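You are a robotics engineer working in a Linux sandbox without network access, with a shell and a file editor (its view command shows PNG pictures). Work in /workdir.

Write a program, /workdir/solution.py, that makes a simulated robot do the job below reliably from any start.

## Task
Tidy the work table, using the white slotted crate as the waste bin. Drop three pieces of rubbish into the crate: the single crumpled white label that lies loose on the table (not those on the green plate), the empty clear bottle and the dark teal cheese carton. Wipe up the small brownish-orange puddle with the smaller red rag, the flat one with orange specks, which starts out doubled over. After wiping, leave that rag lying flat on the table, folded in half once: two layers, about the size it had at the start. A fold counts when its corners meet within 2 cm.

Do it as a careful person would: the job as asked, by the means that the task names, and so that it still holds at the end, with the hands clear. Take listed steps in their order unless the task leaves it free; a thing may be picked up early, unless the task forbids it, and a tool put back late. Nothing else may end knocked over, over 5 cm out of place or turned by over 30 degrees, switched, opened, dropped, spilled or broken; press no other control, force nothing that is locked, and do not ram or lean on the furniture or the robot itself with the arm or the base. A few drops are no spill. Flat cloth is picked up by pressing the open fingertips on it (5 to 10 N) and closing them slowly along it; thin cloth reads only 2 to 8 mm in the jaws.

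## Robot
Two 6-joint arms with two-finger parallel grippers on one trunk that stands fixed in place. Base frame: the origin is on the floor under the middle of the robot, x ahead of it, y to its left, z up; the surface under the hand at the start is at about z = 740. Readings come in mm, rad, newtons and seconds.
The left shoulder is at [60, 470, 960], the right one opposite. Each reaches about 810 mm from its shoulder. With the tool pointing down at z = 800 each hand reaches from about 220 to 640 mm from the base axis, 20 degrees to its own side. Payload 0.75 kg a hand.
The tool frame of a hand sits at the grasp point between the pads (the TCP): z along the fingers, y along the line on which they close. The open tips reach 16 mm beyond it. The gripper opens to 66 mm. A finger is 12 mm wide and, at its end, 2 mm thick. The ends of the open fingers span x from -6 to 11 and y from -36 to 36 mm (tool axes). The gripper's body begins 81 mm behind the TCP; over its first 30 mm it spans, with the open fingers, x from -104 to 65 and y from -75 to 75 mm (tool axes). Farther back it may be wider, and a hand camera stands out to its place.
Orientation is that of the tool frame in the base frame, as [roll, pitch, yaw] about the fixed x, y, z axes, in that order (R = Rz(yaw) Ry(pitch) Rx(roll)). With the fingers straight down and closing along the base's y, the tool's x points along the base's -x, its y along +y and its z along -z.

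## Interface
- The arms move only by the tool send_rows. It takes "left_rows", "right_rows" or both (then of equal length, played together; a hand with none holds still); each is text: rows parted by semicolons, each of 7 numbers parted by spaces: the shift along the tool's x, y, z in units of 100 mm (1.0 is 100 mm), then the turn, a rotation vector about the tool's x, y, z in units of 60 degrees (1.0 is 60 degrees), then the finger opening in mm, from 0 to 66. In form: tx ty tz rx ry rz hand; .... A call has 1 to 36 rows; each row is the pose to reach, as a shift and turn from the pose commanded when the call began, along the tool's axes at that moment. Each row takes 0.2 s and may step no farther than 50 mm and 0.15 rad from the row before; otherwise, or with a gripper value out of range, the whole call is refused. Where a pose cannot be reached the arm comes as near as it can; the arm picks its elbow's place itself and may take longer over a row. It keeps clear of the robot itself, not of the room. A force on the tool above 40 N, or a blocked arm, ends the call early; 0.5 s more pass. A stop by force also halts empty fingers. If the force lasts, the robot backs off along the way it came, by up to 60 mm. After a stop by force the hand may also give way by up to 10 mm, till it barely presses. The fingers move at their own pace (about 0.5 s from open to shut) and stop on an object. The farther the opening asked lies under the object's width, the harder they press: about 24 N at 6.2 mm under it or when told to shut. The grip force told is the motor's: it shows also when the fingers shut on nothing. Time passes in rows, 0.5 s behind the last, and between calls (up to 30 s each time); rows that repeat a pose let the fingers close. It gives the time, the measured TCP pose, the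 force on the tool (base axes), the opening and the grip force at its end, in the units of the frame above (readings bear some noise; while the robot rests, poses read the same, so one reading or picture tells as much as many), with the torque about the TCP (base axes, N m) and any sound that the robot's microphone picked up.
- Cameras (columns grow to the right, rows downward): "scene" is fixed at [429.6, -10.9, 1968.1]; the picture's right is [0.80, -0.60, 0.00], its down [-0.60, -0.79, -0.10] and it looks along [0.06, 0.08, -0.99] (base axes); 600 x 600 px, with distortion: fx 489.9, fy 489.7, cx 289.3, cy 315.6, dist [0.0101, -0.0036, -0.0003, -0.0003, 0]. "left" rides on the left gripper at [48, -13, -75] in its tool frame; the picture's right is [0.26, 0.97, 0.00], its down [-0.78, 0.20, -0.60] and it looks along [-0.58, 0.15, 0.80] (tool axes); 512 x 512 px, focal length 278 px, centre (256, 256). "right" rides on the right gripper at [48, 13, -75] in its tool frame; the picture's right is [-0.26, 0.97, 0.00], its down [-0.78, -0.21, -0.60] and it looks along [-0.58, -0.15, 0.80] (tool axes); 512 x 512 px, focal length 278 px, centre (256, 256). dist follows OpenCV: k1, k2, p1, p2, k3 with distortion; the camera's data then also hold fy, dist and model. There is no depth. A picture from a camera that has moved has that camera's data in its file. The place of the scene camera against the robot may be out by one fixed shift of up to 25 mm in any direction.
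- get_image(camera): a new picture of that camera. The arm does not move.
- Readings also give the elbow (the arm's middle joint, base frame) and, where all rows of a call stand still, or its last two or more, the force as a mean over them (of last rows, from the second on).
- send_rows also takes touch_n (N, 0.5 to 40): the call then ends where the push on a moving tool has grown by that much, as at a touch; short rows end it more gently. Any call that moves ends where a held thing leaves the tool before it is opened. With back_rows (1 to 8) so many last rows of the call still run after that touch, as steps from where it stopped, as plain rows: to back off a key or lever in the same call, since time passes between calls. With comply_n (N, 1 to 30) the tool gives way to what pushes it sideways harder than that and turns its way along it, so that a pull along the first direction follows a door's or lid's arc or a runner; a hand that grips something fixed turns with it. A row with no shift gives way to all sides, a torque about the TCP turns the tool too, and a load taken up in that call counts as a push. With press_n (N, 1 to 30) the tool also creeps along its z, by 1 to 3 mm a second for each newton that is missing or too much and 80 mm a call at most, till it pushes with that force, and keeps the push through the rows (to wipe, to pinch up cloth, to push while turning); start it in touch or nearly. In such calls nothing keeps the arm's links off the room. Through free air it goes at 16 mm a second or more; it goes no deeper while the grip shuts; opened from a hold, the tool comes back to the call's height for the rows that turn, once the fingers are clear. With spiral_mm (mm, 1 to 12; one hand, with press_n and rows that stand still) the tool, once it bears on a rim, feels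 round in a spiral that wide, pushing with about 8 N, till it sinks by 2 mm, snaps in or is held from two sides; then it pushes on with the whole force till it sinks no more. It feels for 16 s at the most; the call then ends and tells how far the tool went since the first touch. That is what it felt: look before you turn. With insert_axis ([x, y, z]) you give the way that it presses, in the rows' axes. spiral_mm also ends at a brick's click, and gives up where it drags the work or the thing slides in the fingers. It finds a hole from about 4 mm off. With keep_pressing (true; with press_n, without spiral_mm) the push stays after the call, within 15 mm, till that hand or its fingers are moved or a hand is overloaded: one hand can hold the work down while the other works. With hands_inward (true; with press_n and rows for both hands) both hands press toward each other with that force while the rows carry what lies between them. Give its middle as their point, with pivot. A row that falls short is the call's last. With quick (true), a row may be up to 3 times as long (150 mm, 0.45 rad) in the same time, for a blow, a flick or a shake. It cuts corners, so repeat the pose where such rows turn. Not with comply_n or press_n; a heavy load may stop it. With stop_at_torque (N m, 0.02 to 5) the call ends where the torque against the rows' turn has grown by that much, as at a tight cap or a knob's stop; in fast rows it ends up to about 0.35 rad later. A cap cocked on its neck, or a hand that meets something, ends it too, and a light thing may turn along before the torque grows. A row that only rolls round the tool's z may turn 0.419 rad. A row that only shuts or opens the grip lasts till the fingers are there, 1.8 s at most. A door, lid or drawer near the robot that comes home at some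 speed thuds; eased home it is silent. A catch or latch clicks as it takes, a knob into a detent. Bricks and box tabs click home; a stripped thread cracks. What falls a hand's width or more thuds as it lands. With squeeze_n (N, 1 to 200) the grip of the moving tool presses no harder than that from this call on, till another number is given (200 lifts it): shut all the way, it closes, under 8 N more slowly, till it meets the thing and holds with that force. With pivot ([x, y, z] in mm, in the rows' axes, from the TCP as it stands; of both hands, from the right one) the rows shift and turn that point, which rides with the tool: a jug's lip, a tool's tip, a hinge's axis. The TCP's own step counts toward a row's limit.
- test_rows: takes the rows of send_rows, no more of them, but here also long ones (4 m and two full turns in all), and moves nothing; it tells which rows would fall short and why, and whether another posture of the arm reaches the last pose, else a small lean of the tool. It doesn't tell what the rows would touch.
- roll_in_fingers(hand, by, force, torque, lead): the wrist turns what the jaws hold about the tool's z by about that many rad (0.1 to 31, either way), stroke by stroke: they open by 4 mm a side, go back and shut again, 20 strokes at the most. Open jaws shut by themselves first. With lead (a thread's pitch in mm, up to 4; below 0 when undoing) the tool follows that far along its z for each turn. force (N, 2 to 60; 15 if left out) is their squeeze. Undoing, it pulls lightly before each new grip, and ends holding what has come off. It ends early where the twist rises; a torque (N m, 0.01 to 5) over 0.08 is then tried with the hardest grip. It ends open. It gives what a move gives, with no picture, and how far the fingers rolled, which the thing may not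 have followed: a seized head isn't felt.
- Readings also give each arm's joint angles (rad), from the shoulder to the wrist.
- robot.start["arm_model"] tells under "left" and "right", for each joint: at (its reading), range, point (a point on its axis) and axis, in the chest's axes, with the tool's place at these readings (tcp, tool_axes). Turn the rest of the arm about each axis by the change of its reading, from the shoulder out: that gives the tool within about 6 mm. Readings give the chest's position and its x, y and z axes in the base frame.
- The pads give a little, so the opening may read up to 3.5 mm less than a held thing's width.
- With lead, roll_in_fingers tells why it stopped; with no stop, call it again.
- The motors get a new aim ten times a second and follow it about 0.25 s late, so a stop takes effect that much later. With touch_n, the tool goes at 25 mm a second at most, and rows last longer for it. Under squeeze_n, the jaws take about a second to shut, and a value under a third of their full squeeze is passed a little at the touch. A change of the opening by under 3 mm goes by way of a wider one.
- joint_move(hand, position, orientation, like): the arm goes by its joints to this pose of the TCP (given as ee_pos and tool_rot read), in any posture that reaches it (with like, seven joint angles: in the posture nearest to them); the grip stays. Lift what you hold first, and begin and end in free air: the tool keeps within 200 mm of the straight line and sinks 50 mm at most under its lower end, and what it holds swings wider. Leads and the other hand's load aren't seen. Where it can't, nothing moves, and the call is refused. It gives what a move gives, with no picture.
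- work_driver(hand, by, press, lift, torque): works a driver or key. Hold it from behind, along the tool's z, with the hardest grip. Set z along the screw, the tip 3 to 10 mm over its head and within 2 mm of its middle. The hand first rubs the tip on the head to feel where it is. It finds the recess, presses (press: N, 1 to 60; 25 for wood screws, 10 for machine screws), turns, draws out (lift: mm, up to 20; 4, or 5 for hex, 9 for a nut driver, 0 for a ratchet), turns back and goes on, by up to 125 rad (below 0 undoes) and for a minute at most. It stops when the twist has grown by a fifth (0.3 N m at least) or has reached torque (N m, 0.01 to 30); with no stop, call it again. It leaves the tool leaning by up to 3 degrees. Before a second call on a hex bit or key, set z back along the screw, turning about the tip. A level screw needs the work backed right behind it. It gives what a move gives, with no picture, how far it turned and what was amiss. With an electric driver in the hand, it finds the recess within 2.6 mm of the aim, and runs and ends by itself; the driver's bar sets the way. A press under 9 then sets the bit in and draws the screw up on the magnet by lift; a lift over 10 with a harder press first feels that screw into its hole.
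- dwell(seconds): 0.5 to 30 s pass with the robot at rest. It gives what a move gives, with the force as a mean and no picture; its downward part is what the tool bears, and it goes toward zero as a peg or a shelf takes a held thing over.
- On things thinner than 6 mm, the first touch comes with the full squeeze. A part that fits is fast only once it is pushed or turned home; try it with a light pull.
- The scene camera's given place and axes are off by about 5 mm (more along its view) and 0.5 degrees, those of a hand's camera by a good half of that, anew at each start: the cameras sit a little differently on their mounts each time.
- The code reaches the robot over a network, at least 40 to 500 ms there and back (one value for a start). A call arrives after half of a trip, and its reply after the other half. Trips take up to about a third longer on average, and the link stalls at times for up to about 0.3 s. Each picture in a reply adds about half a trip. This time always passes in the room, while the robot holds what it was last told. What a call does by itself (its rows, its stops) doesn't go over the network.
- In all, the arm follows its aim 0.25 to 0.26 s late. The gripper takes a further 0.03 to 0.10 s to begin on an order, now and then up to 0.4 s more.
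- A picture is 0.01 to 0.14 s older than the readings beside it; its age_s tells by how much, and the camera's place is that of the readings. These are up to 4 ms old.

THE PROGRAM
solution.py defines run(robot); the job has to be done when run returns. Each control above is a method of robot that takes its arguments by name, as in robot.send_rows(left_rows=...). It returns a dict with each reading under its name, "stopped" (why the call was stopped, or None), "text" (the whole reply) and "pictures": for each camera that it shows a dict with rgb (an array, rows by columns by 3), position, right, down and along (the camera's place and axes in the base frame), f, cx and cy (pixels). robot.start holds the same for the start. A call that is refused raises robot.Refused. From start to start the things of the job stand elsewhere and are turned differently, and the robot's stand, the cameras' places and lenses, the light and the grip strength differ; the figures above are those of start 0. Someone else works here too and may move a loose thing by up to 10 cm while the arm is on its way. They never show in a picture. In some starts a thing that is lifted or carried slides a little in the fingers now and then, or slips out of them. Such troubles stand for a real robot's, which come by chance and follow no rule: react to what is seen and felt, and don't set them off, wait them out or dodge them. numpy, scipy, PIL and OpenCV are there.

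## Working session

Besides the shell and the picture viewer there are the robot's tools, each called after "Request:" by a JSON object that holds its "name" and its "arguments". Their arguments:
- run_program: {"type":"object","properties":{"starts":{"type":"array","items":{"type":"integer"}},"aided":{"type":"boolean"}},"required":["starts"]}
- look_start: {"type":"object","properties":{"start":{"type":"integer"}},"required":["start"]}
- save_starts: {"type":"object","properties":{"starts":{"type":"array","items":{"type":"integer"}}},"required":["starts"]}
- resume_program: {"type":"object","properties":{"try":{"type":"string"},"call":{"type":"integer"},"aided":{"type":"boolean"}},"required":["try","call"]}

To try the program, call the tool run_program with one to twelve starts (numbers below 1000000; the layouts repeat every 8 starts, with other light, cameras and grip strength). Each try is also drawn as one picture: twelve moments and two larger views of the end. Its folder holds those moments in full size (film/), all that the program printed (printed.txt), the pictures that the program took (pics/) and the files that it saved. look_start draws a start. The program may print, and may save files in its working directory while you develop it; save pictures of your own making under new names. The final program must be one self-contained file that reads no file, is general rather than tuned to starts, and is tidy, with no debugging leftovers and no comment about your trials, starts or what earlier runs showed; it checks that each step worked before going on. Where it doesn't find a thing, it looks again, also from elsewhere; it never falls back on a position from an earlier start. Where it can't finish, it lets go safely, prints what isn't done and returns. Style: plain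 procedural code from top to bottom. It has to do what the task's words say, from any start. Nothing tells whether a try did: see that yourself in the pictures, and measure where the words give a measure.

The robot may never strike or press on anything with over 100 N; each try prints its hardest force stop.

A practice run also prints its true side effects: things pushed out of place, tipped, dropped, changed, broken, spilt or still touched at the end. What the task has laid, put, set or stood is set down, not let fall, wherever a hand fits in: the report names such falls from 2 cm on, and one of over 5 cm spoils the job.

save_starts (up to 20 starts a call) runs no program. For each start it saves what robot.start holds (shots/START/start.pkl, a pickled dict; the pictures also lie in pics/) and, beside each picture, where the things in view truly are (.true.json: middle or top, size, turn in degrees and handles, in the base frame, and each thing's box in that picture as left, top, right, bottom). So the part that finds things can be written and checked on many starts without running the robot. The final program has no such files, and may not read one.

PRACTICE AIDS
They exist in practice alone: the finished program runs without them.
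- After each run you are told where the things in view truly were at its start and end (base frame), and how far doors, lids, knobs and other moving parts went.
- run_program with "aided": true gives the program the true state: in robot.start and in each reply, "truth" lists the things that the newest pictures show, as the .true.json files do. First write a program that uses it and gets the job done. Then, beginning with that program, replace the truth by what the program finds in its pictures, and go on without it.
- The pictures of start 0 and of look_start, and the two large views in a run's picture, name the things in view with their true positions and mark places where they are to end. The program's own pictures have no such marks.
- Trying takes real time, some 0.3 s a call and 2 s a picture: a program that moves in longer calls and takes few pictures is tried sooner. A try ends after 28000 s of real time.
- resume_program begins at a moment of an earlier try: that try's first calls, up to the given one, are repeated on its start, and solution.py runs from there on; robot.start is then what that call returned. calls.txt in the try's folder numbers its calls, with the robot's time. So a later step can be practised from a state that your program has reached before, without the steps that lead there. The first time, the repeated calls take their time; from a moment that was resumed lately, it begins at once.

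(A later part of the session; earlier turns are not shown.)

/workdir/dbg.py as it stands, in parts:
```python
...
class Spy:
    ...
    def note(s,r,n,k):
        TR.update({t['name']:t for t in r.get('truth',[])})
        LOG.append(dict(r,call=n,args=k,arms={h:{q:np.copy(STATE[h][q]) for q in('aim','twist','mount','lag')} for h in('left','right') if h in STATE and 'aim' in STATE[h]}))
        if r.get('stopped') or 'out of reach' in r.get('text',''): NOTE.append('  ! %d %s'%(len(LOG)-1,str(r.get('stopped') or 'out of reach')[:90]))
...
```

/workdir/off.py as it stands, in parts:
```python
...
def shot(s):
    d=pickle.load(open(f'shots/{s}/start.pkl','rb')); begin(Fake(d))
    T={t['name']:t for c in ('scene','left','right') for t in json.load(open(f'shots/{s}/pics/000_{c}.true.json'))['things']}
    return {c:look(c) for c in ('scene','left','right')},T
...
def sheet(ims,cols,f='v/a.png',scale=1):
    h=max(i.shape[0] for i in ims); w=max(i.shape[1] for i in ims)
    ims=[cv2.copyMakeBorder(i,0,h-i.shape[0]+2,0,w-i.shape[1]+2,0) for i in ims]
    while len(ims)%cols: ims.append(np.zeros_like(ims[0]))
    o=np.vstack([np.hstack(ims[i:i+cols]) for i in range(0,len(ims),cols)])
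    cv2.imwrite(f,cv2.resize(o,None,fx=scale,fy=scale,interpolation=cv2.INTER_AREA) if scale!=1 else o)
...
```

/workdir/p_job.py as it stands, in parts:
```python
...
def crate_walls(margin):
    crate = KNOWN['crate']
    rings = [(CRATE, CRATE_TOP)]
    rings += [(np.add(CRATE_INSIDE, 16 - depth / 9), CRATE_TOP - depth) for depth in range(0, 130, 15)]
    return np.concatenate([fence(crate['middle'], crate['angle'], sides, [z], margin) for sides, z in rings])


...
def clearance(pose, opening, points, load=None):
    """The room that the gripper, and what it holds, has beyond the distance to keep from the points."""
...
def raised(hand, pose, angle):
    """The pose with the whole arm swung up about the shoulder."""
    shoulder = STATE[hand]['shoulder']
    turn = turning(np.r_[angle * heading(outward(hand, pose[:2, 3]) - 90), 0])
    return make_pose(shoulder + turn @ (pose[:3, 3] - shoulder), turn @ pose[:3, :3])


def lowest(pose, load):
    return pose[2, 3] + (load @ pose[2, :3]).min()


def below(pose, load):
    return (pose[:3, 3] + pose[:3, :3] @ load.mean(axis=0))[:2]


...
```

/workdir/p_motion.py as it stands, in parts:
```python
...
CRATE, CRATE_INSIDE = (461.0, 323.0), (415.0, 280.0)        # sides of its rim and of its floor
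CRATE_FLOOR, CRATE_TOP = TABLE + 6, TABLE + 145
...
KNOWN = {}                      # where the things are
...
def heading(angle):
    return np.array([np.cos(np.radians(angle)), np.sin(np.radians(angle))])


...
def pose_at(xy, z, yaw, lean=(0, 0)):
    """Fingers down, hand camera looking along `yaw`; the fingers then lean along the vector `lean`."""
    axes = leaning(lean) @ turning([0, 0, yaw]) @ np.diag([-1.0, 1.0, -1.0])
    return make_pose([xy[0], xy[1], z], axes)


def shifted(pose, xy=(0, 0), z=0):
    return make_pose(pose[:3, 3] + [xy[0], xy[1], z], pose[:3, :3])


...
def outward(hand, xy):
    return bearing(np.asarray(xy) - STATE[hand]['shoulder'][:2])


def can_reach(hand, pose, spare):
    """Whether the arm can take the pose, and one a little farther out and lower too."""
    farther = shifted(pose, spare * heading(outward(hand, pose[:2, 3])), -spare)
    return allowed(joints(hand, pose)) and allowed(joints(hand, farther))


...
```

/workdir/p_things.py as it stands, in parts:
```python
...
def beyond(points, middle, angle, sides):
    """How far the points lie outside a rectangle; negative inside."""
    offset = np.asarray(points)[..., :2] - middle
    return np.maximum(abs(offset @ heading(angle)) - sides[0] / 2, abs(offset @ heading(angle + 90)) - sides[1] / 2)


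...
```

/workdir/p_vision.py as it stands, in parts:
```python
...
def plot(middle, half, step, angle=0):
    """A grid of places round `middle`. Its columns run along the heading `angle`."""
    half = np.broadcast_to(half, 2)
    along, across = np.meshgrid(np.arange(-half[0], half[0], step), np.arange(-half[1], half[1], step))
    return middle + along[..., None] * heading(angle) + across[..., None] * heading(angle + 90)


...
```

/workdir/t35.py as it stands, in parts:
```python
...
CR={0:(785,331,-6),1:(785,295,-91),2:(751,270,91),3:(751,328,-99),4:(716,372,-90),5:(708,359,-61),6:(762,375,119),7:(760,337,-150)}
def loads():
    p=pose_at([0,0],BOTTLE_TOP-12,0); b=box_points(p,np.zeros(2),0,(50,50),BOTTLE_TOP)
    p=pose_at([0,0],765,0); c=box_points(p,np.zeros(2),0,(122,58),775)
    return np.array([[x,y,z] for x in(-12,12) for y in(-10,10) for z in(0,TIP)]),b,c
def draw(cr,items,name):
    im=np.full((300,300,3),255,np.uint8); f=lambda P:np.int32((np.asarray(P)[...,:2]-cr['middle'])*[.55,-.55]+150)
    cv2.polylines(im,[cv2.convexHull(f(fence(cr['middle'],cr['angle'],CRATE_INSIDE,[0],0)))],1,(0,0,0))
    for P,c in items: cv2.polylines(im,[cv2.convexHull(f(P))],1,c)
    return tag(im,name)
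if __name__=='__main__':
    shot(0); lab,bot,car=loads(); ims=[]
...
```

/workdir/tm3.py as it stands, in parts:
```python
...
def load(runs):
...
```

```bash
cd /workdir && cat p_vision.py p_things.py off.py dbg.py
```

```text
# ---------------------------------------------------------------- cameras

def look(camera):
    """Take a picture. Its colours are scaled so that the table's white is 1."""
    picture = STATE['robot'].get_image(camera=camera)['pictures'][camera]
    colours = np.float32(picture['rgb'])
    view = {'camera': camera, 'position': np.array(picture['position']),
            'axes': np.array([picture['right'], picture['down'], picture['along']]),
            'lens': np.array([[picture['f'], 0, picture['cx'] - 0.5],
                              [0, picture.get('fy', picture['f']), picture['cy'] - 0.5], [0, 0, 1]]),
            'dist': np.array(picture.get('dist', np.zeros(5)), float), 'colours': colours}
    if camera != 'scene':
        tool = camera_pose(picture) @ STATE[camera]['in_camera']
        view.update(tcp=tool[:3, 3], tool=tool[:3, :3])
    if camera not in STATE['white']:
        samples = from_above(view, plot([430, 0], 230, 5)) if camera == 'scene' else colours[::4, ::4]
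        samples = samples[np.isfinite(samples[..., 0])]
        darkest = samples.min(axis=1)
        STATE['white'][camera] = np.median(samples[darkest >= np.percentile(darkest, 70)], axis=0)
    view['colours'] = colours / STATE['white'][camera]
    if camera != 'scene':
        if width(camera) > OPEN - 1:
            STATE[camera]['brightest'] = np.maximum(STATE[camera]['brightest'], view['colours'].max(axis=2))
        hide_fingers(view, width(camera))
    return view


def hide_fingers(view, opening):
    tool = STATE[view['camera']]['twist'] @ view['tool']
    sections = ((TIP, (-7, 10), (-1, 4)), (-48, (-30, 20), (-1, 44)), (-76, (-60, -5), (-1, 50)))
    for side in (1, -1):
        corners = [[x, side * (opening / 2 + y), z] for z, xs, ys in sections for x in xs for y in ys]
        outline = pixels(view, view['tcp'] + corners @ tool.T)
        hull = cv2.convexHull(np.int32(outline[np.isfinite(outline[:, 0])]))
        cv2.fillConvexPoly(view['colours'], hull, (np.nan,) * 3)


def stance(view):
    """Place and axes of the camera, put right by what has been learnt of its arm."""
    if view['camera'] == 'scene':
        return view['position'], view['axes']
    arm = STATE[view['camera']]
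    lever = view['position'] - view['tcp'] + view['tool'] @ arm['mount']
    return view['tcp'] + arm['twist'] @ lever, view['axes'] @ arm['twist'].T


def pixels(view, points):
    position, axes = stance(view)
    x, y, depth = np.moveaxis((points - position) @ axes.T, -1, 0)
    depth = np.where(depth > 10, depth, np.nan)
    x, y = x / depth, y / depth
    square = x * x + y * y
    scale = 1 + square * (view['dist'][0] + square * view['dist'][1])
    return np.stack([x * scale, y * scale], axis=-1) * np.diag(view['lens'])[:2] + view['lens'][:2, 2]


def plot(middle, half, step, angle=0):
    """A grid of places round `middle`. Its columns run along the heading `angle`."""
    half = np.broadcast_to(half, 2)
    along, across = np.meshgrid(np.arange(-half[0], half[0], step), np.arange(-half[1], half[1], step))
    return middle + along[..., None] * heading(angle) + across[..., None] * heading(angle + 90)


def search_grid(middle, half):
    """The spacing and the grid for a search: coarse for the whole table, fine for a part of it."""
    step = 1.5 if np.max(half) > 300 else 0.75
    return step, plot(middle, half, step)


def from_above(view, grid, z=TABLE):
    """The colours that the view has at the grid's places at height z; NaN outside the picture."""
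    points = np.dstack([grid, np.broadcast_to(z, grid.shape[:2])])
    where = np.nan_to_num(pixels(view, points), nan=-9).clip(-9, 9999).astype(np.float32)
    return cv2.remap(view['colours'], where, None, cv2.INTER_LINEAR, borderValue=(np.nan,) * 3)


def blur(image, sigma):
    """Smooth the part of the image that was seen."""
    seen = np.isfinite(image)
    total, weight = (cv2.GaussianBlur(np.float32(part), (0, 0), sigma) for part in (np.nan_to_num(image), seen))
    return np.where(seen, total / (weight + 1e-6), np.nan).astype(np.float32)


def disc(radius):
    return cv2.getStructuringElement(cv2.MORPH_ELLIPSE, (2 * int(radius) + 1,) * 2)


def grown(mask, radius):
    """The mask grown by so many cells, or shrunk if the radius is negative."""
    return (cv2.dilate if radius > 0 else cv2.erode)(np.uint8(mask), disc(abs(radius))) > 0


def patches(mask, grid):
    """The mask's connected parts with their holes filled, largest first."""
    cell = length(grid[0, 1] - grid[0, 0]) ** 2
    found = []
    for contour in cv2.findContours(np.uint8(mask), cv2.RETR_EXTERNAL, cv2.CHAIN_APPROX_NONE)[0]:
        if len(contour) > 8:
            inside = cv2.drawContours(np.zeros(mask.shape, np.uint8), [contour], 0, 1, -1) > 0
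            outline = np.float32(grid[contour[:, 0, 1], contour[:, 0, 0]])
            middle, sides, angle = cv2.minAreaRect(outline)
            found.append({'mask': inside, 'outline': outline, 'area': inside.sum() * cell,
                          'middle': np.array(middle), 'centre': grid[inside].mean(axis=0),
                          'long': max(sides), 'short': min(sides),
                          'angle': angle if sides[0] > sides[1] else angle + 90})
    return sorted(found, key=lambda patch: -patch['area'])


def surround(patch, step, inner, outer):
    """The mask of the band between these two distances from a patch."""
    distance = step * cv2.distanceTransform(np.uint8(~patch['mask']), cv2.DIST_L2, 3)
    return (distance > inner) & (distance < outer)


def watch_pose(hand, xy, z, height, yaw):
    """The pose that shows a place, clear of the fingers, from a camera that high above it."""
    out = heading(outward(hand, xy))
    for lean in range(0, 56, 2):
        axes = pose_at(xy, z, yaw, lean * out)[:3, :3]
        sight = axes @ [-0.135, 0, 1]
        pose = make_pose(np.r_[xy, z] + sight * height / sight[2] - axes @ [48, 0, -75], axes)
        if can_reach(hand, pose, 10):
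            return pose
    return None


def across_picture(hand, xy, angle):
    """The outward yaw that lays a line of this heading across the hand camera's picture."""
    out = outward(hand, xy)
    return out + wrap(angle + (105 if hand == 'right' else 75) - out, 180)


def find_fingertips(view):
    """Learn how the camera sits on its mount from the open fingertips, which are dark in all its pictures."""
    arm = STATE[view['camera']]
    finger = grown(grown(blur(arm['brightest'], 0.8) < 0.55, -1), 1)
    rows, columns = np.nonzero(finger)
    dark = np.c_[columns, rows]
    tips = view['tcp'] + np.array([[6, -OPEN / 2, TIP], [6, OPEN / 2, TIP]]) @ (arm['twist'] @ view['tool']).T
    seen = []
    for expected, inward in zip(pixels(view, tips), (1, -1)):
        near = dark[np.linalg.norm(dark - expected, axis=1) < 36]
        if not 150 < len(near) < 2600:
            return
        seen.append(near[np.argmax(near @ [0.7 * inward, -1])])

    def miss(mount):
        arm['mount'] = mount
        return np.r_[(pixels(view, tips) - seen).ravel(), 0.3 * mount]

    before = arm['mount']
    fit = least_squares(miss, np.zeros(3))
    arm['mount'] = fit.x if np.abs(fit.fun[:4]).max() < 4 and length(fit.x) < 13 else before


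def level(hand, views, thing, finder, shade, border, slope):
    """Learn the hand's true tilt from two views of a flat thing: a tilt strains one against the other.

    The piece that is compared reaches `border` beyond the thing, whose top sinks by `slope` across it.
    """
    arm = STATE[hand]
    before, match = arm['twist'], 0
    offsets = plot(np.zeros(2), np.array([thing['long'], thing['short']]) / 2 + border + 16, 0.5, thing['angle'])
    z = thing['z'] + slope * offsets @ heading(thing['angle'] + 90)
    for _ in range(3):
        found = [finder(view, thing['middle'], thing['long'] / 2 + 80) for view in views]
        if not all(found):
            break
        first, second = (np.nan_to_num(shade(from_above(view, seen[0]['middle'] + offsets, z)))
                         for view, seen in zip(views, found))
        first = first[32:-32, 32:-32]
        shift = cv2.minMaxLoc(cv2.matchTemplate(second, first, cv2.TM_CCOEFF_NORMED))[3]
        warp = np.float32([[1, 0, shift[0]], [0, 1, shift[1]]])
        try:
            match, warp = cv2.findTransformECC(first, second, warp, cv2.MOTION_AFFINE, (3, 80, 1e-6), None, 5)
        except cv2.error:
            match = 0
            break
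        one, other = (stance(view)[0] for view in views)
        strain = complex(warp[0, 0] - warp[1, 1], warp[0, 1] + warp[1, 0]) * complex(*heading(2 * thing['angle']))
        tilt = np.degrees(1) * strain * ((one[2] + other[2]) / 2 - thing['z']) / complex(*(other - one)[:2])
        arm['twist'] = turning([tilt.imag, -tilt.real, 0]) @ arm['twist']
    if match < 0.85 or arm['twist'][2, 2] < np.cos(np.radians(9)):
        arm['twist'] = before
        return False
    arm['aim'] = make_pose(arm['aim'][:3, 3], arm['twist'] @ before.T @ arm['aim'][:3, :3])
    return True


# ---------------------------------------------------------------- rag and puddle

def redness(colours):
    return (colours[..., 0] - colours[..., 1:].max(axis=-1)) / (colours[..., 0] + 0.1)


def tan(colours):
    return (colours[..., 0] - colours[..., 2]) / (colours[..., 0] + 0.1)


def find_rag(view, middle, half):
    """Flat red rags, smallest first: the outline, and the end and heading of the straight, folded edge."""
    _, grid = search_grid(middle, half)
    colours = from_above(view, grid, TABLE + 3)
    found = []
    for patch in patches(grown(grown(redness(colours) > 0.4, -2), 2), grid):
        if 7000 < patch['area'] < 24000 and 150 < patch['long'] < 260 and patch['short'] < 125:
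            outline = patch['outline']
            sides = []
            for angle in (patch['angle'], patch['angle'] + 180):
                depth = outline @ heading(angle - 90)
                sides.append((outline[depth < depth.min() + 6], angle))
            edge, angle = max(sides, key=lambda side: len(side[0]))
            line = cv2.fitLine(edge, cv2.DIST_HUBER, 0, 0.01, 0.01).ravel()
            angle += wrap(bearing(line) - angle, 180)
            along, across = heading(angle), heading(angle - 90)
            origin = line[2:] + along * ((outline - line[2:]) @ along).min()
            found.append(dict(patch, angle=angle, along=along, across=across, origin=origin, z=TABLE + 3))
    return sorted(found, key=lambda rag: rag['area'])


def bare(colours):
    """Where the colours are those of the bare table, in light or in shade."""
    return (np.ptp(colours, axis=-1) < 0.1) & (colours.min(axis=-1) > 0.55)


def find_puddle(view, middle, half):
    """Small brownish patches that have bare table round them, nearest first."""
    step, grid = search_grid(middle, half)
    colours = blur(from_above(view, grid), 1)
    wet = (tan(colours) > 0.09) & (redness(colours) > -0.02) & (redness(colours) < 0.25) & (colours[..., 1] > 0.35)
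    found = []
    for patch in patches(grown(grown(grown(wet, 3 / step), -5 / step), 2 / step), grid):
        if 500 < patch['area'] < 4000 and patch['long'] < 90:
            if bare(colours)[surround(patch, step, 6, 14)].mean() > 0.6:
                found.append(dict(patch, z=TABLE))
    return sorted(found, key=lambda patch: length(patch['middle'] - middle))


def flap_edge(view, grid, shadowed=False):
    """The free edge of the rag's upper layer, a thin dark line along the grid: rows of x, y.

    Where the fingers cast their soft shadows, only what is darker than both of its sides counts.
    """
    colours = from_above(view, grid, TABLE + 3)
    cloth = grown(redness(colours) > 0.2, -2 if shadowed else -5)
    speck = grown(redness(blur(colours, 1)) < np.median(redness(colours)[cloth]) - 0.05, 2)
    weight = np.float32(cloth & ~speck)
    light = weight * np.log(np.nan_to_num(colours[..., 0]) + 0.02)
    covers = [cv2.GaussianBlur(weight, (0, 0), 3, sigmaY=sigma) + 1e-3 for sigma in (6, 1.2)]
    wide, thin = (cv2.GaussianBlur(light, (0, 0), 3, sigmaY=sigma) / cover for sigma, cover in zip((6, 1.2), covers))
    if shadowed:
        sides = np.pad(np.where(covers[1] > 0.5, thin, np.nan), ((3, 3), (0, 0)), constant_values=np.nan)
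        wide = (sides[6:] + sides[:-6]) / 2
    score = np.nan_to_num((wide - thin) * weight).clip(-0.01, 0.03)
    steps = np.zeros(score.shape, int)
    total = score[:, 0]
    for column in range(1, score.shape[1]):
        options = np.stack([np.r_[-9, total[:-1]] - 0.003, total, np.r_[total[1:], -9] - 0.003])
        steps[:, column], total = options.argmax(axis=0) - 1, options.max(axis=0) + score[:, column]
    row, edge = int(total.argmax()), []
    for column in range(score.shape[1] - 1, -1, -1):
        if cloth[row, column]:
            edge.append(grid[row, column])
        row += steps[row, column]
    return np.array(edge[::-1])


def drift(old, new, spot, z, shade):
    """How far what lies round a spot is in the new view from where the old one has it; None if unlike."""
    around, near = (blur(shade(from_above(view, plot(spot, half, 0.5), z)), 1.5)
                    for view, half in ((old, 95), (new, 60)))
    seen = grown(np.isfinite(near), -3)
    if seen.sum() < 5000:
        return None
    cost = cv2.matchTemplate(np.nan_to_num(around), np.nan_to_num(near), cv2.TM_SQDIFF, mask=np.float32(seen))
    least, _, where, _ = cv2.minMaxLoc(cost / seen.sum())
    return 35 - 0.5 * np.array(where) if least < 0.3 * near[seen].var() else None


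# ---------------------------------------------------------------- crate and rubbish

def beyond(points, middle, angle, sides):
    """How far the points lie outside a rectangle; negative inside."""
    offset = np.asarray(points)[..., :2] - middle
    return np.maximum(abs(offset @ heading(angle)) - sides[0] / 2, abs(offset @ heading(angle + 90)) - sides[1] / 2)


def find_crate(view, middle, half):
    """The crate, by its rim: a thin rectangle that is a little bluer than all round it."""
    grid = plot(middle, np.add(half, 280), 3.0)
    colours = blur(from_above(view, grid, CRATE_TOP), 1)
    blue = (colours[..., 2] - colours[..., :2].mean(axis=-1)) / (colours.mean(axis=-1) + 0.1)
    blue = np.where(colours.min(axis=-1) > 0.3, blue, -0.05).clip(-0.05, 0.1)
    ridge = cv2.morphologyEx(np.float32(blue), cv2.MORPH_TOPHAT, disc(5)).clip(0, 0.025) / 0.025
    best = {'score': 0}
    for angle in np.arange(0, 180, 1.5):
        outside = beyond(plot(np.zeros(2), 300, 3.0), 0, angle, CRATE)
        rim, border = (outside > -14) & (outside < 0), (outside > 2) & (outside < 16)
        score = cv2.filter2D(ridge, -1, np.float32(rim / rim.sum() - border / border.sum()),
                             borderType=cv2.BORDER_CONSTANT)
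        if score.max() > best['score']:
            best = {'score': score.max(), 'middle': grid.reshape(-1, 2)[score.argmax()], 'angle': angle}
    return best if best['score'] > 0.16 else None


def find_hub(view, middle):
    """The yellowish boss in the middle of the crate's floor."""
    grid = plot(middle, 90, 1.0)
    colours = blur(from_above(view, grid, CRATE_FLOOR), 1.5)
    if not np.isfinite(colours).any():
        return None
    for patch in patches(tan(colours) > np.nanmedian(tan(colours)) + 0.06, grid):
        if 13 < patch['short'] and patch['long'] < 32 and bare(colours)[surround(patch, 1.0, 6, 20)].mean() > 0.6:
            return patch['middle']
    return None


def print_shade(colours):
    return tan(colours).clip(-0.2, 0.6)


def find_carton(view, middle, half):
    """Teal and orange boxes of the carton's size, on whichever face they lie; the best fit first."""
    step, grid = search_grid(middle, half)
    found = []
    for long, short, height in CARTON_FACES:
        colours = from_above(view, grid, TABLE + height)
        red, green, blue = np.moveaxis(colours, -1, 0)
        teal = (np.minimum(green, blue) - red > 0.1 * green + 0.015) & (abs(blue - green) < 0.3 * green) & (green < 0.6)
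        orange = (tan(colours) > 0.35) & (green > 0.42 * red) & (red > green) & (red > 0.45)
        table, flat = bare(colours), height < 40
        boxes = patches(grown(grown(binary_fill_holes(grown(teal | orange, 4 / step)), -9 / step), 5 / step), grid)
        if flat and view['camera'] == 'scene':      # from afar the glossy teal turns grey, but the stripe shows
            boxes += patches(grown(grown(orange, -2), 2), grid)
        for patch in (patch for patch in boxes if 0.55 < patch['long'] / long < 1.25 and patch['short'] < 85):
            misfit = abs(patch['long'] / long - 1) + abs(patch['short'] / short - 1)
            alone = table[surround(patch, step, 8, 40)].mean()
            likely = misfit < 0.75 and teal[patch['mask']].mean() > 0.15 or view['camera'] == 'scene' and alone > 0.3
            if flat and likely or misfit < 0.25 and alone > 0.55:
                found.append(dict(patch, z=TABLE + height, sides=(long, short), misfit=misfit + 0.1 * (not flat)))
    return sorted(found, key=lambda patch: patch['misfit'])


def black_patches(view, middle, half, z, radius):
    """Black things at height z that stand alone and are wider than twice the radius, in any light."""
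    step, grid = search_grid(middle, half)
    colours = from_above(view, grid, z)
    for limit in (0.3, 0.42, 0.52):
        black = (colours.max(axis=-1) < limit) & (np.ptp(colours, axis=-1) < 0.09)
        for patch in patches(grown(grown(black, -radius / step), radius / step), grid):
            if patch['long'] < 75 and np.isfinite(colours[surround(patch, step, 0, 2)]).all():
                if black[surround(patch, step, 8, 30)].mean() < 0.1:
                    yield patch


def upright_caps(view, middle, half):
    """The caps of standing bottles. A slanting view adds a cap's side, on the near side of its top."""
    for patch in black_patches(view, middle, half, BOTTLE_TOP, 7):
        sight = np.r_[patch['middle'], BOTTLE_TOP] - stance(view)[0]
        away, beside = heading(bearing(sight)), heading(bearing(sight) + 90)
        along, across = patch['outline'] @ away, patch['outline'] @ beside
        size = np.ptp(across)
        if 26 < size < 42 and -7 < np.ptp(along) - size < 7 + 22 * length(sight[:2]) / abs(sight[2]):
            top = (along.max() - size / 2) * away + (across.min() + size / 2) * beside
            yield dict(patch, middle=top, z=BOTTLE_TOP, lying=False)


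def lying_caps(view, middle, half):
    """The caps of bottles that lie on the table, with the heading from the cap to the body."""
    for patch in black_patches(view, middle, half, BOTTLE_AXIS, 5):
        if 26 < patch['long'] < 42 and 13 < patch['short'] < 32:
            grid = plot(patch['middle'], 160, 1.5)
            shade = from_above(view, grid, BOTTLE_AXIS).mean(axis=-1)
            detail = np.nan_to_num(abs(blur(shade, 0.7) - blur(shade, 3))).clip(0, 0.03)
            angles = patch['angle'] + np.r_[60:121:3, 240:301:3]
            body = [detail[beyond(grid, patch['middle'] + 80 * heading(angle), angle, (120, 50)) < 0].mean()
                    for angle in angles]
            if max(body) > 0.008:
                yield dict(patch, angle=angles[np.argmax(body)], z=BOTTLE_AXIS, lying=True)


def find_bottle(view, middle, half):
    """Bottles that have no coloured drink in them, by their black caps."""
    found = []
    for cap in (*upright_caps(view, middle, half), *lying_caps(view, middle, half)):
        if cap['lying']:
            grid = plot(cap['middle'] + 80 * heading(cap['angle']), (60, 20), 4, cap['angle'])
            body = from_above(view, grid, cap['z'])
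        else:
            body = np.concatenate([from_above(view, plot(cap['middle'], 20, 3), TABLE + z) for z in (15, 50, 85, 110)])
        body = body[(body.max(axis=-1) > 0.45) | (np.ptp(body, axis=-1) > 0.12)]
        if len(body) > 30 and np.mean(np.ptp(body, axis=-1) > 0.17) < 0.3:
            found.append(cap)
    return found


def find_label(view, middle, half):
    """Scraps of printed paper that lie alone on the smooth table, whose white is a little pinker."""
    grid = plot(middle, half, 1.0)
    colours = blur(from_above(view, grid, TABLE + 3), 0.6)
    bright = colours.mean(axis=-1) + 0.05
    pale = grown((np.ptp(colours, axis=-1) < 0.13) & (blur(bright, 1) > 0.33), -3)
    if view['camera'] == 'scene' or not pale.any():
        return []
    shade = np.where(pale, np.log(bright), np.nan)
    detail = blur(abs(blur(shade, 0.7) - blur(shade, 2.5)), 2)
    green = (colours[..., 1] - (colours[..., 0] + colours[..., 2]) / 2) / bright
    plate = grid[grown(green > 0.25, -3) & (colours[..., 1] > 0.35)]
    green = np.where(pale, blur(green, 1.5), np.median(green[pale]))
    green -= cv2.medianBlur(np.uint8(np.clip(128 + 2000 * green, 0, 255)), 91) / 2000 - 0.064
    found = []
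    masks = pale & (green > 0.008) | (detail > 0.022), pale & (detail > 0.02)       # shadows are greenish too
    for patch in (patch for mask in masks for patch in patches(grown(grown(grown(mask, 2), -5), 3), grid)):
        inside = patch['mask']
        sized = 150 < patch['area'] < 2400 and patch['long'] < 60 and patch['short'] > 14
        if not (sized and pale[inside].mean() > 0.9):
            continue
        ring = detail[surround(patch, 1.0, 7, 22) & np.isfinite(bright)]
        busy, quiet = np.nanmean(detail[inside]), np.sum(ring < 0.009) / (len(ring) + 400)
        alone = quiet > 0.45 and np.isfinite(bright[surround(patch, 1.0, 0, 4)]).all()
        on_plate = np.sum(np.linalg.norm(plate - patch['middle'], axis=1) < 125) > 100
        by_bottle = KNOWN.get('bottle') and length(patch['middle'] - KNOWN['bottle']['middle']) < 50
        if busy > 0.008 and green[inside].mean() > 0.004 and alone and not (on_plate or by_bottle):
            found.append(dict(patch, z=TABLE + 3, score=min(busy, 0.02) * quiet * np.sqrt(patch['area'])))
    return sorted(found, key=lambda patch: -patch['score'])


def label_shift(label, view):
    """How far the label's print is in a closer view from where it was seen; None if the place is bare."""
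    old, new = (np.log(from_above(source, plot(label['middle'], 56, 0.5), label['z']).mean(axis=-1) + 0.05)
                for source in (label['view'], view))
    old, new = (np.nan_to_num(blur(shade, 2.5) - blur(shade, 7)).clip(-0.06, 0.06) for shade in (old, new))
    _, score, _, where = cv2.minMaxLoc(cv2.matchTemplate(new, old[64:-64, 64:-64], cv2.TM_CCOEFF_NORMED))
    if score > 0.6:
        return 0.5 * np.array(where) - 32
    return np.zeros(2) if new[90:-90, 90:-90].std() > 0.5 * old[90:-90, 90:-90].std() else None
# offline harness: exec the program parts, replay logged pictures
import pickle,glob,sys,json,numpy as np,cv2
src=''.join(open(f).read() for f in ['p_motion.py','p_vision.py']+[f for f in ['p_things.py','p_job.py','p_rag.py'] if glob.glob(f)])
exec(src)
np.set_printoptions(suppress=True,precision=1,linewidth=200)
class Fake:
    def __init__(s,start): s.start=start; s.now=start
    def get_image(s,camera): return s.now
def views(run,cam=None):
    "yield (index, view, truth) of a logged run; the reading is the last before the picture"
    L=pickle.load(open(run+'/log.pkl','rb')); f=Fake(L[0]); begin(f); T={}
    for i,r in enumerate(L):
        T.update({t['name']:t for t in r.get('truth',[])})
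        if 'left_ee_pos' in r: STATE['reply']=r
        for c in r.get('pictures',{}):
            if cam in (None,c): f.now=r; yield i,look(c),dict(T)
def shot(s):
    d=pickle.load(open(f'shots/{s}/start.pkl','rb')); begin(Fake(d))
    T={t['name']:t for c in ('scene','left','right') for t in json.load(open(f'shots/{s}/pics/000_{c}.true.json'))['things']}
    return {c:look(c) for c in ('scene','left','right')},T
def img(c,g=215): 
    c=np.nan_to_num(c); c=np.dstack([c]*3) if c.ndim==2 else c
    return np.ascontiguousarray(np.clip(c*g,0,255).astype(np.uint8)[...,::-1])
def sheet(ims,cols,f='v/a.png',scale=1):
    h=max(i.shape[0] for i in ims); w=max(i.shape[1] for i in ims)
    ims=[cv2.copyMakeBorder(i,0,h-i.shape[0]+2,0,w-i.shape[1]+2,0) for i in ims]
    while len(ims)%cols: ims.append(np.zeros_like(ims[0]))
    o=np.vstack([np.hstack(ims[i:i+cols]) for i in range(0,len(ims),cols)])
    cv2.imwrite(f,cv2.resize(o,None,fx=scale,fy=scale,interpolation=cv2.INTER_AREA) if scale!=1 else o)
def tag(im,t): cv2.putText(im,str(t),(3,14),0,.5,(0,0,0),3); cv2.putText(im,str(t),(3,14),0,.5,(0,255,255),1); return im
def cell(grid,p): 
    a=np.array([grid[0,1]-grid[0,0],grid[1,0]-grid[0,0]]).T
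    return (np.linalg.solve(a,(np.asarray(p,float).reshape(-1,2)-grid[0,0]).T).T).round().astype(np.int32)
def replay(run,cam=None):
    "like views, with the calibration that the program had at the time"
    L=pickle.load(open(run+'/log.pkl','rb')); T={}
    if 'left' in L[0].get('pictures',{}) and L[0]['t']<1: f=Fake(L[0])
    else: f=Fake(pickle.load(open(sorted(glob.glob('runs/*_start'+run.split('start')[1]+'/log.pkl'))[0],'rb'))[0])
    begin(f)
    for i,r in enumerate(L):
        T.update({t['name']:t for t in r.get('truth',[])})
        if 'left_ee_pos' in r: STATE['reply']=r
        for h,a in r.get('arms',{}).items(): STATE[h].update({k:np.copy(x) for k,x in a.items()})
        if i:
            for c in r.get('pictures',{}):
                f.now=r; v=look(c); v['whole']=np.float32(r['pictures'][c]['rgb'])/STATE['white'][c]
                if cam in (None,c): yield i,v,dict(T)
def cached():
    shot(0)
    for tg,v,T,arm in pickle.load(open('cache.pkl','rb')):
        if arm: STATE[v['camera']].update(arm)
        yield tg,dict(v,colours=np.float32(v['colours'])),T


import pickle, time as _t
np.set_printoptions(suppress=True,precision=1,linewidth=200)
LOG=[]; TR={}; NOTE=[]
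class Spy:
    def __init__(s,r): s.r=r; s.start=r.start; s.Refused=r.Refused; s.note(r.start,'start',{})
    def note(s,r,n,k):
        TR.update({t['name']:t for t in r.get('truth',[])})
        LOG.append(dict(r,call=n,args=k,arms={h:{q:np.copy(STATE[h][q]) for q in('aim','twist','mount','lag')} for h in('left','right') if h in STATE and 'aim' in STATE[h]}))
        if r.get('stopped') or 'out of reach' in r.get('text',''): NOTE.append('  ! %d %s'%(len(LOG)-1,str(r.get('stopped') or 'out of reach')[:90]))
    def __getattr__(s,n):
        def f(**k):
            r=getattr(s.r,n)(**k); s.note(r,n,k); return r
        return f
def _brief(x):
    if isinstance(x,dict) and 'over' in x: return 'seen %s'%np.linalg.norm(x['over']-x['under'],axis=1).round()
    if isinstance(x,dict): return '{%s}'%' '.join('%s=%s'%(k,np.round(x[k],1)) for k in('middle','long','short','angle','z') if k in x)
    if isinstance(x,np.ndarray): return ('P%s z%s'%(x[:3,3].round(),(x[:3,2]*100).round()) if x.shape==(4,4) else str(x.round(1)) if x.size<5 else 'arr')
    if isinstance(x,float): return '%.1f'%x
    if isinstance(x,tuple): return ' '.join(map(_brief,x))
    return getattr(x,'__name__',str(x))[:20]
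def _true(n):
    t=TR.get(n); return '' if t is None else str(np.array(t['centre']).astype(int))
def _gaps():
    t=TR.get('small rag')
    if not t: return ''
    C=np.array(t['own_corners']); u=heading(bearing(C[3]-C[0])+11); F=np.array([u,[u[1],-u[0]]]).T
    return 'TRUE %s = %s top %d open %s'%(((C[[1,2]]-C[[0,3]])[:,:2]@F).ravel().round(),np.linalg.norm(C[[1,2]]-C[[0,3]],axis=1).round(),t['top_z'],t['lies_open'])
def _trace(name,extra=lambda a:''):
    f=globals()[name]
    def g(*a,**k):
        r=f(*a,**k); NOTE.append('%d t%.0f %s(%s) -> %s %s'%(len(LOG)-1,STATE['reply']['t'],name,' '.join(_brief(x) for x in a[:2] if not isinstance(x,(dict,np.ndarray))),_brief(r),extra(a))); return r
    g.__name__=name; globals()[name]=g
_N={'find_label':'crumpled label','find_bottle':'empty bottle','find_carton':'cheese carton','find_rag':'small rag','label':'crumpled label','bottle':'empty bottle','carton':'cheese carton'}
_trace('seek',lambda a:_true(_N.get(a[1].__name__)))
_trace('calibrate',lambda a:'%s %s'%(Rotation.from_matrix(STATE[a[0]]['twist']).as_rotvec(degrees=True),STATE[a[0]]['mount']))
_trace('locate_crate',lambda a:_brief(KNOWN['crate'])+_true('slotted crate'))
for _n in('best_grip','label_shift','drift','pose_in_crate','crate_has_moved','crate_has_gained','level','land','still_wet','inset','label_stayed'): _trace(_n)
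for _n in('take_label','take_bottle','take_carton','lower','shut'): _trace(_n,lambda a:'at %s w %s g %s'%(place(a[0]),width(a[0]),STATE['reply'][a[0]+'_grip_force']))
_trace('put_in_crate',lambda a:_true(_N[a[1]]))
for _n in('fold_marks','marks_now','pull_upper_layer'): _trace(_n,lambda a:_gaps())
_run=run
def run(robot):
    try: _run(Spy(robot))
    finally:
        pickle.dump(LOG,open('log.pkl','wb')); open('note.txt','w').write('\n'.join(NOTE)+'\n'); print(_gaps(),'calls',len(LOG),'cpu',int(_t.process_time()))
```

```bash
cd /workdir && cat > t36.py <<'E'
# feasible regions in each crate: label set-down room, bottle / carton lean at several heights
from t35 import *
import multiprocessing as mp
def table(k):
    shot(0); lab,bot,car=loads(); x,y,a=CR[k]; cr=KNOWN['crate']={'middle':np.array([x,y],float),'angle':a}; KNOWN['binned']=[]
    points=crate_walls(0); hand='left'; out=[]
    for name,load,height,least,needed in(('label',lab,0,36,-10),('bottle',bot,12,0,14),('bottle',bot,60,0,14),('carton',car,25,0,14),('carton',car,70,0,14),('carton',car,165,0,8)):
        im=draw(cr,[],'%d %s h%d'%(k,name,height)); f=lambda P:np.int32((np.asarray(P)[...,:2]-cr['middle'])*[.55,-.55]+150)
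        for spot in plot(cr['middle'],np.divide(CRATE,2)-55,24,a).reshape(-1,2):
            yaw=outward(hand,spot); best=None
            for lean in range(least,55,3):
                pose=pose_at(spot,0,yaw,lean*heading(yaw)); pose=shifted(pose,z=CRATE_FLOOR+height-lowest(pose,load))
                if can_reach(hand,pose,6): best=pose; break
            if best is None: continue
            fp=np.float32(pose[:3,3]+load@pose[:3,:3].T)[:,:2]
            room=-beyond(fp,cr['middle'],a,CRATE_INSIDE).max()-12
            room=min(room,*(clearance(raised(hand,pose,up),50,points,load) for up in(0,3,6,10)))
            if room>needed:
                v=room if name=='label' else lean
                cv2.putText(im,'%d'%v,tuple((f(below(pose,load))+[-5,3]).tolist()),0,.24,(0,0,200) if name=='label' else (160,0,0),1)
        out.append(im)
    return out
if __name__=='__main__':
    R=mp.Pool(4).map(table,range(8))
    sheet(sum(R[:4],[]),6,'v/a.png'); sheet(sum(R[4:],[]),6,'v/b.png')
E
nproc; time python t36.py
```

```text
2
real	0m11.696s
user	0m22.521s
sys	0m0.148s
```

View /workdir/v/a.png

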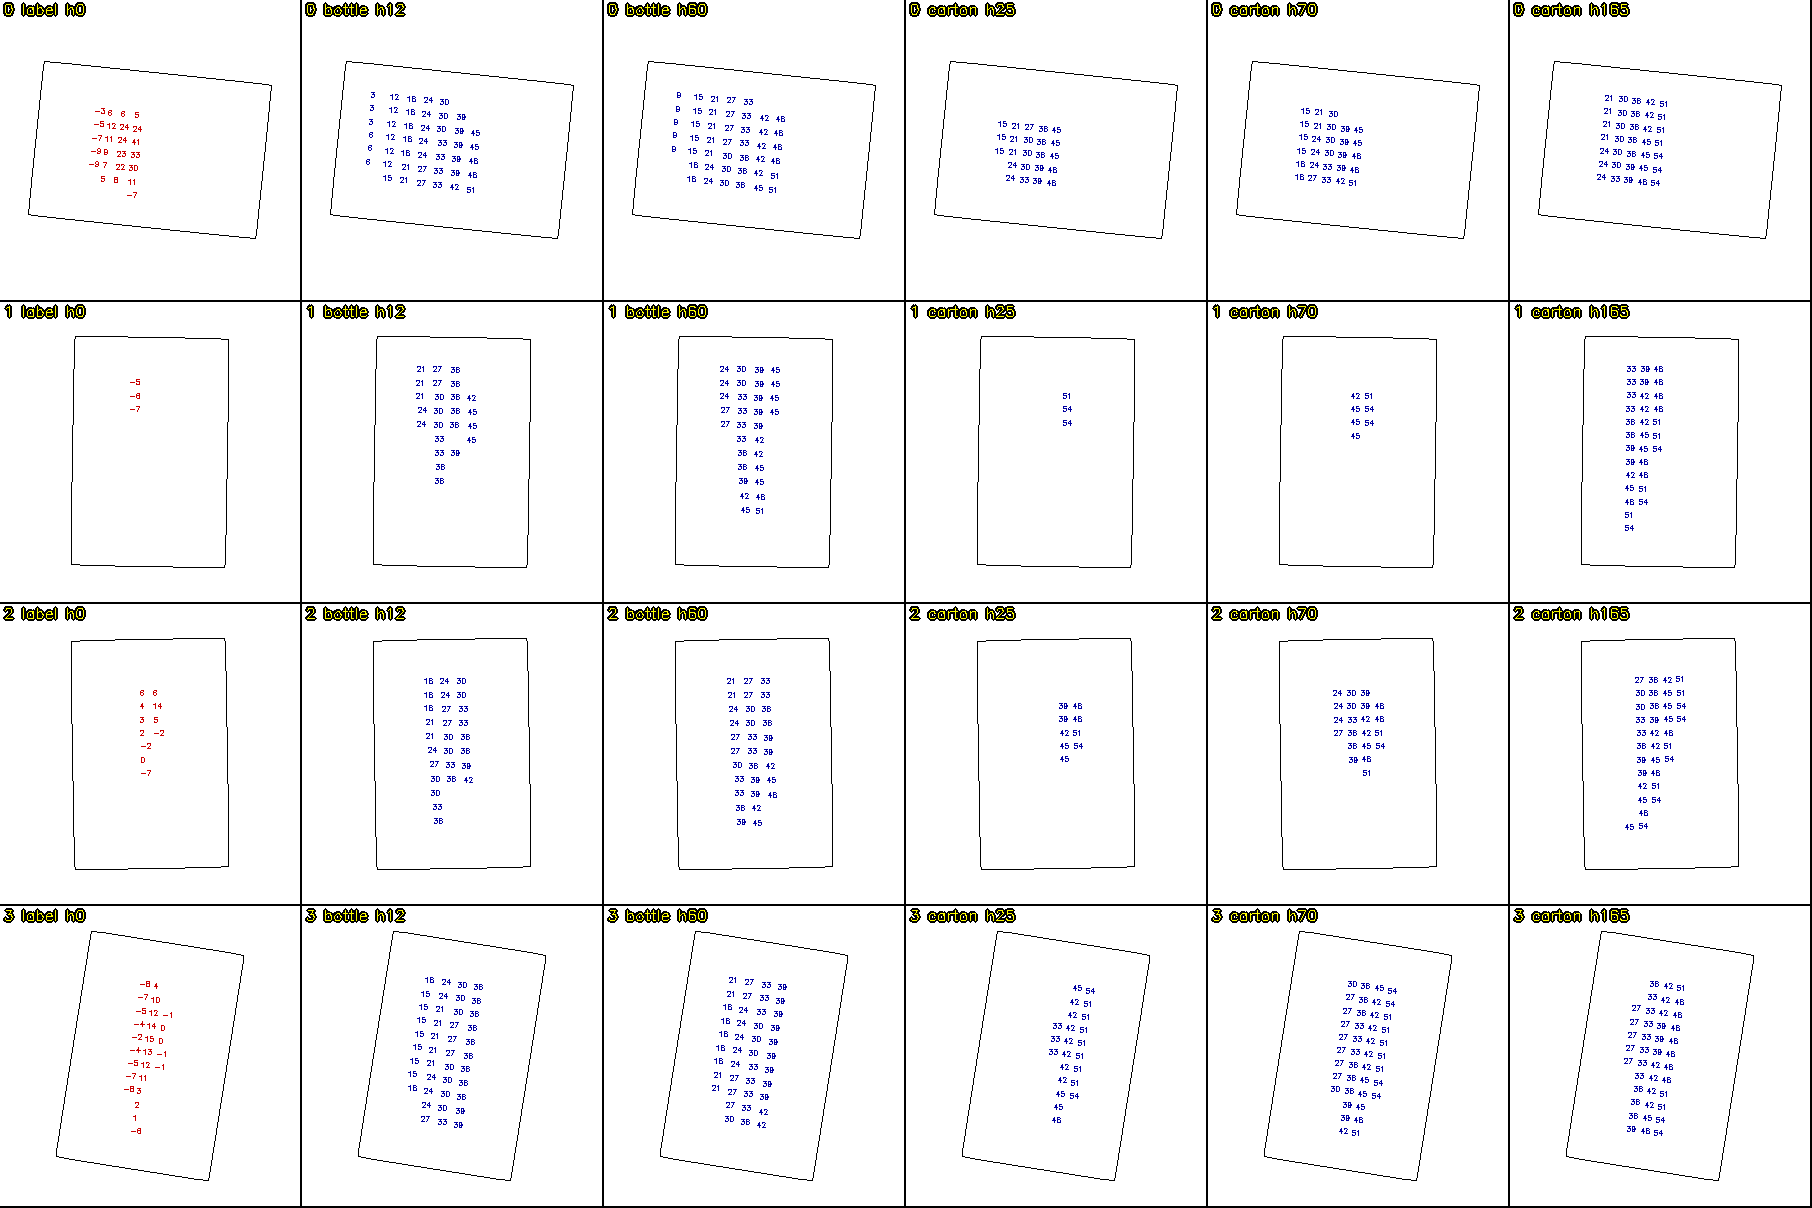

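```bash
cd /workdir && cat > t37.py <<'E'
from off import *
import re
shot(0)
for run in sorted(glob.glob('runs/040*')+glob.glob('runs/037*')+glob.glob('runs/033*')):
    try: L=pickle.load(open(run+'/log.pkl','rb')); N=open(run+'/note.txt').read()
    except Exception: continue
    T={}
    for i,r in enumerate(L): T.update({t['name']:t for t in r.get('truth',[])})
    P=[(int(a),np.array(b.split(),float),np.array(c.split(),float)/100) for a,b,c in re.findall(r'(\d+) t\d+ pose_in_crate\(left\) -> P\[([^\]]*)\] z\[([^\]]*)\]',N)]
    if len(P)<3: continue
    row=[]
    for nm,(i,p,z),d in(('crumpled label',P[0],8),('empty bottle',P[-2],66),('cheese carton',P[-1],0)):
        c=p+d*z; o=outward('left',c[:2]); m=np.array(T[nm]['centre'])-c
        row.append('%s z%3.0f l%2.0f: rad %4.0f lat %4.0f z%4.0f'%(nm.split()[1][:3],c[2]-746,np.degrees(np.arccos(-z[2])),m[:2]@heading(o),m[:2]@heading(o+90),T[nm]['centre'][2]-746))
    print(run[5:8],'L%d'%(int(run.split('start')[1])%8),' | '.join(row))
E
python t37.py
```

```text
033 L1 lab z 14 l42: rad    3 lat   -1 z   4 | bot z107 l24: rad  -44 lat   36 z  23 | car z165 l45: rad   33 lat   -0 z  16
033 L2 lab z 14 l39: rad    2 lat  -36 z   3 | bot z108 l 8: rad    6 lat   -0 z  76 | car z150 l22: rad   -3 lat   -5 z  16
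033 L4 lab z  9 l 0: rad  248 lat  -65 z   4 | bot z105 l 0: rad   -2 lat   -1 z  76 | car z163 l42: rad   23 lat   -3 z  16
033 L5 lab z  9 l 0: rad   -0 lat   -0 z   3 | bot z112 l30: rad  -39 lat    0 z  76 | car z 89 l 0: rad   -3 lat    1 z  16
033 L3 lab z 11 l18: rad   -6 lat   -6 z   7 | bot z105 l 8: rad    4 lat    1 z  76 | car z168 l51: rad   45 lat  -29 z  16
033 L6 lab z 14 l45: rad    6 lat  -15 z   5 | bot z105 l 8: rad    9 lat   -0 z  76 | car z165 l48: rad   51 lat   37 z  16
033 L7 lab z 14 l42: rad   25 lat   12 z   2 | bot z104 l39: rad  -63 lat   15 z  23 | car z164 l45: rad   35 lat  -20 z  17
033 L0 lab z173 l33: rad -2069 lat -2669 z-741 | bot z104 l36: rad  -43 lat  -28 z  23 | car z167 l51: rad   43 lat   -4 z  16
037 L0 lab z 14 l36: rad    9 lat   17 z   5 | bot z137 l39: rad  -34 lat  -33 z  23 | car z164 l48: rad   36 lat   -6 z  16
037 L1 lab z 14 l39: rad  254 lat  -37 z   8 | bot z107 l24: rad  -56 lat   99 z  23 | car z162 l45: rad   19 lat   -5 z  16
037 L2 lab z 14 l39: rad   -9 lat  -26 z   3 | bot z105 l 8: rad    4 lat    1 z  76 | car z160 l39: rad   24 lat   34 z  16
037 L3 lab z 14 l36: rad   12 lat   12 z   3 | bot z107 l 8: rad  -61 lat   65 z  23 | car z165 l54: rad   51 lat   -9 z  16
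037 L4 lab z 14 l36: rad    4 lat   16 z   3 | bot z102 l 0: rad   -5 lat   -0 z  76 | car z143 l18: rad    1 lat   -2 z  16
037 L5 lab z 14 l36: rad   38 lat  -71 z   3 | bot z 96 l 0: rad   45 lat -105 z  23 | car z159 l36: rad   27 lat   -3 z  16
037 L6 lab z 14 l45: rad   -5 lat  -32 z   7 | bot z105 l 8: rad    8 lat    1 z  76 | car z164 l48: rad   37 lat    6 z  16
037 L7 lab z 14 l39: rad -118 lat -115 z   5 | bot z130 l51: rad  -35 lat   59 z  23 | car z165 l54: rad   41 lat  -19 z  16
040 L0 lab z 14 l39: rad  111 lat   35 z   3 | bot z106 l36: rad  -38 lat  -32 z  23 | car z162 l48: rad   36 lat   -5 z  20
040 L1 lab z 14 l42: rad   29 lat   32 z   6 | bot z105 l27: rad  -48 lat   59 z  23 | car z163 l48: rad   18 lat    8 z  28
040 L2 lab z 14 l39: rad   -8 lat  -29 z   5 | bot z106 l 8: rad    7 lat    3 z  76 | car z160 l45: rad   40 lat   36 z  16
040 L3 lab z 14 l36: rad   11 lat   14 z   3 | bot z107 l 8: rad    8 lat   -0 z  76 | car z166 l54: rad   47 lat   -4 z  16
040 L4 lab z 14 l36: rad   -0 lat  -29 z   5 | bot z102 l 0: rad   -3 lat   -1 z  76 | car z131 l 0: rad   -4 lat   -2 z  16
040 L5 lab z 14 l36: rad   -6 lat   23 z   3 | bot z 94 l 0: rad   32 lat  -33 z  23 | car z156 l33: rad   18 lat   -4 z  16
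040 L6 lab z 14 l45: rad   16 lat  -19 z   6 | bot z105 l 8: rad   10 lat   -0 z  76 | car z227 l45: rad   60 lat    6 z  16
040 L7 lab z 14 l39: rad    6 lat  -25 z   5 | bot z138 l39: rad  -57 lat   26 z  23 | car z163 l45: rad   29 lat  -14 z  16
040 L7 lab z 14 l39: rad    8 lat  -34 z   5 | bot z137 l42: rad  -57 lat   10 z  23 | car z163 l45: rad   27 lat  -15 z  16
040 L7 lab z 14 l39: rad -1932 lat 1559 z 170 | bot z139 l39: rad  -57 lat   28 z  23 | car z164 l45: rad   36 lat  -19 z  16
```

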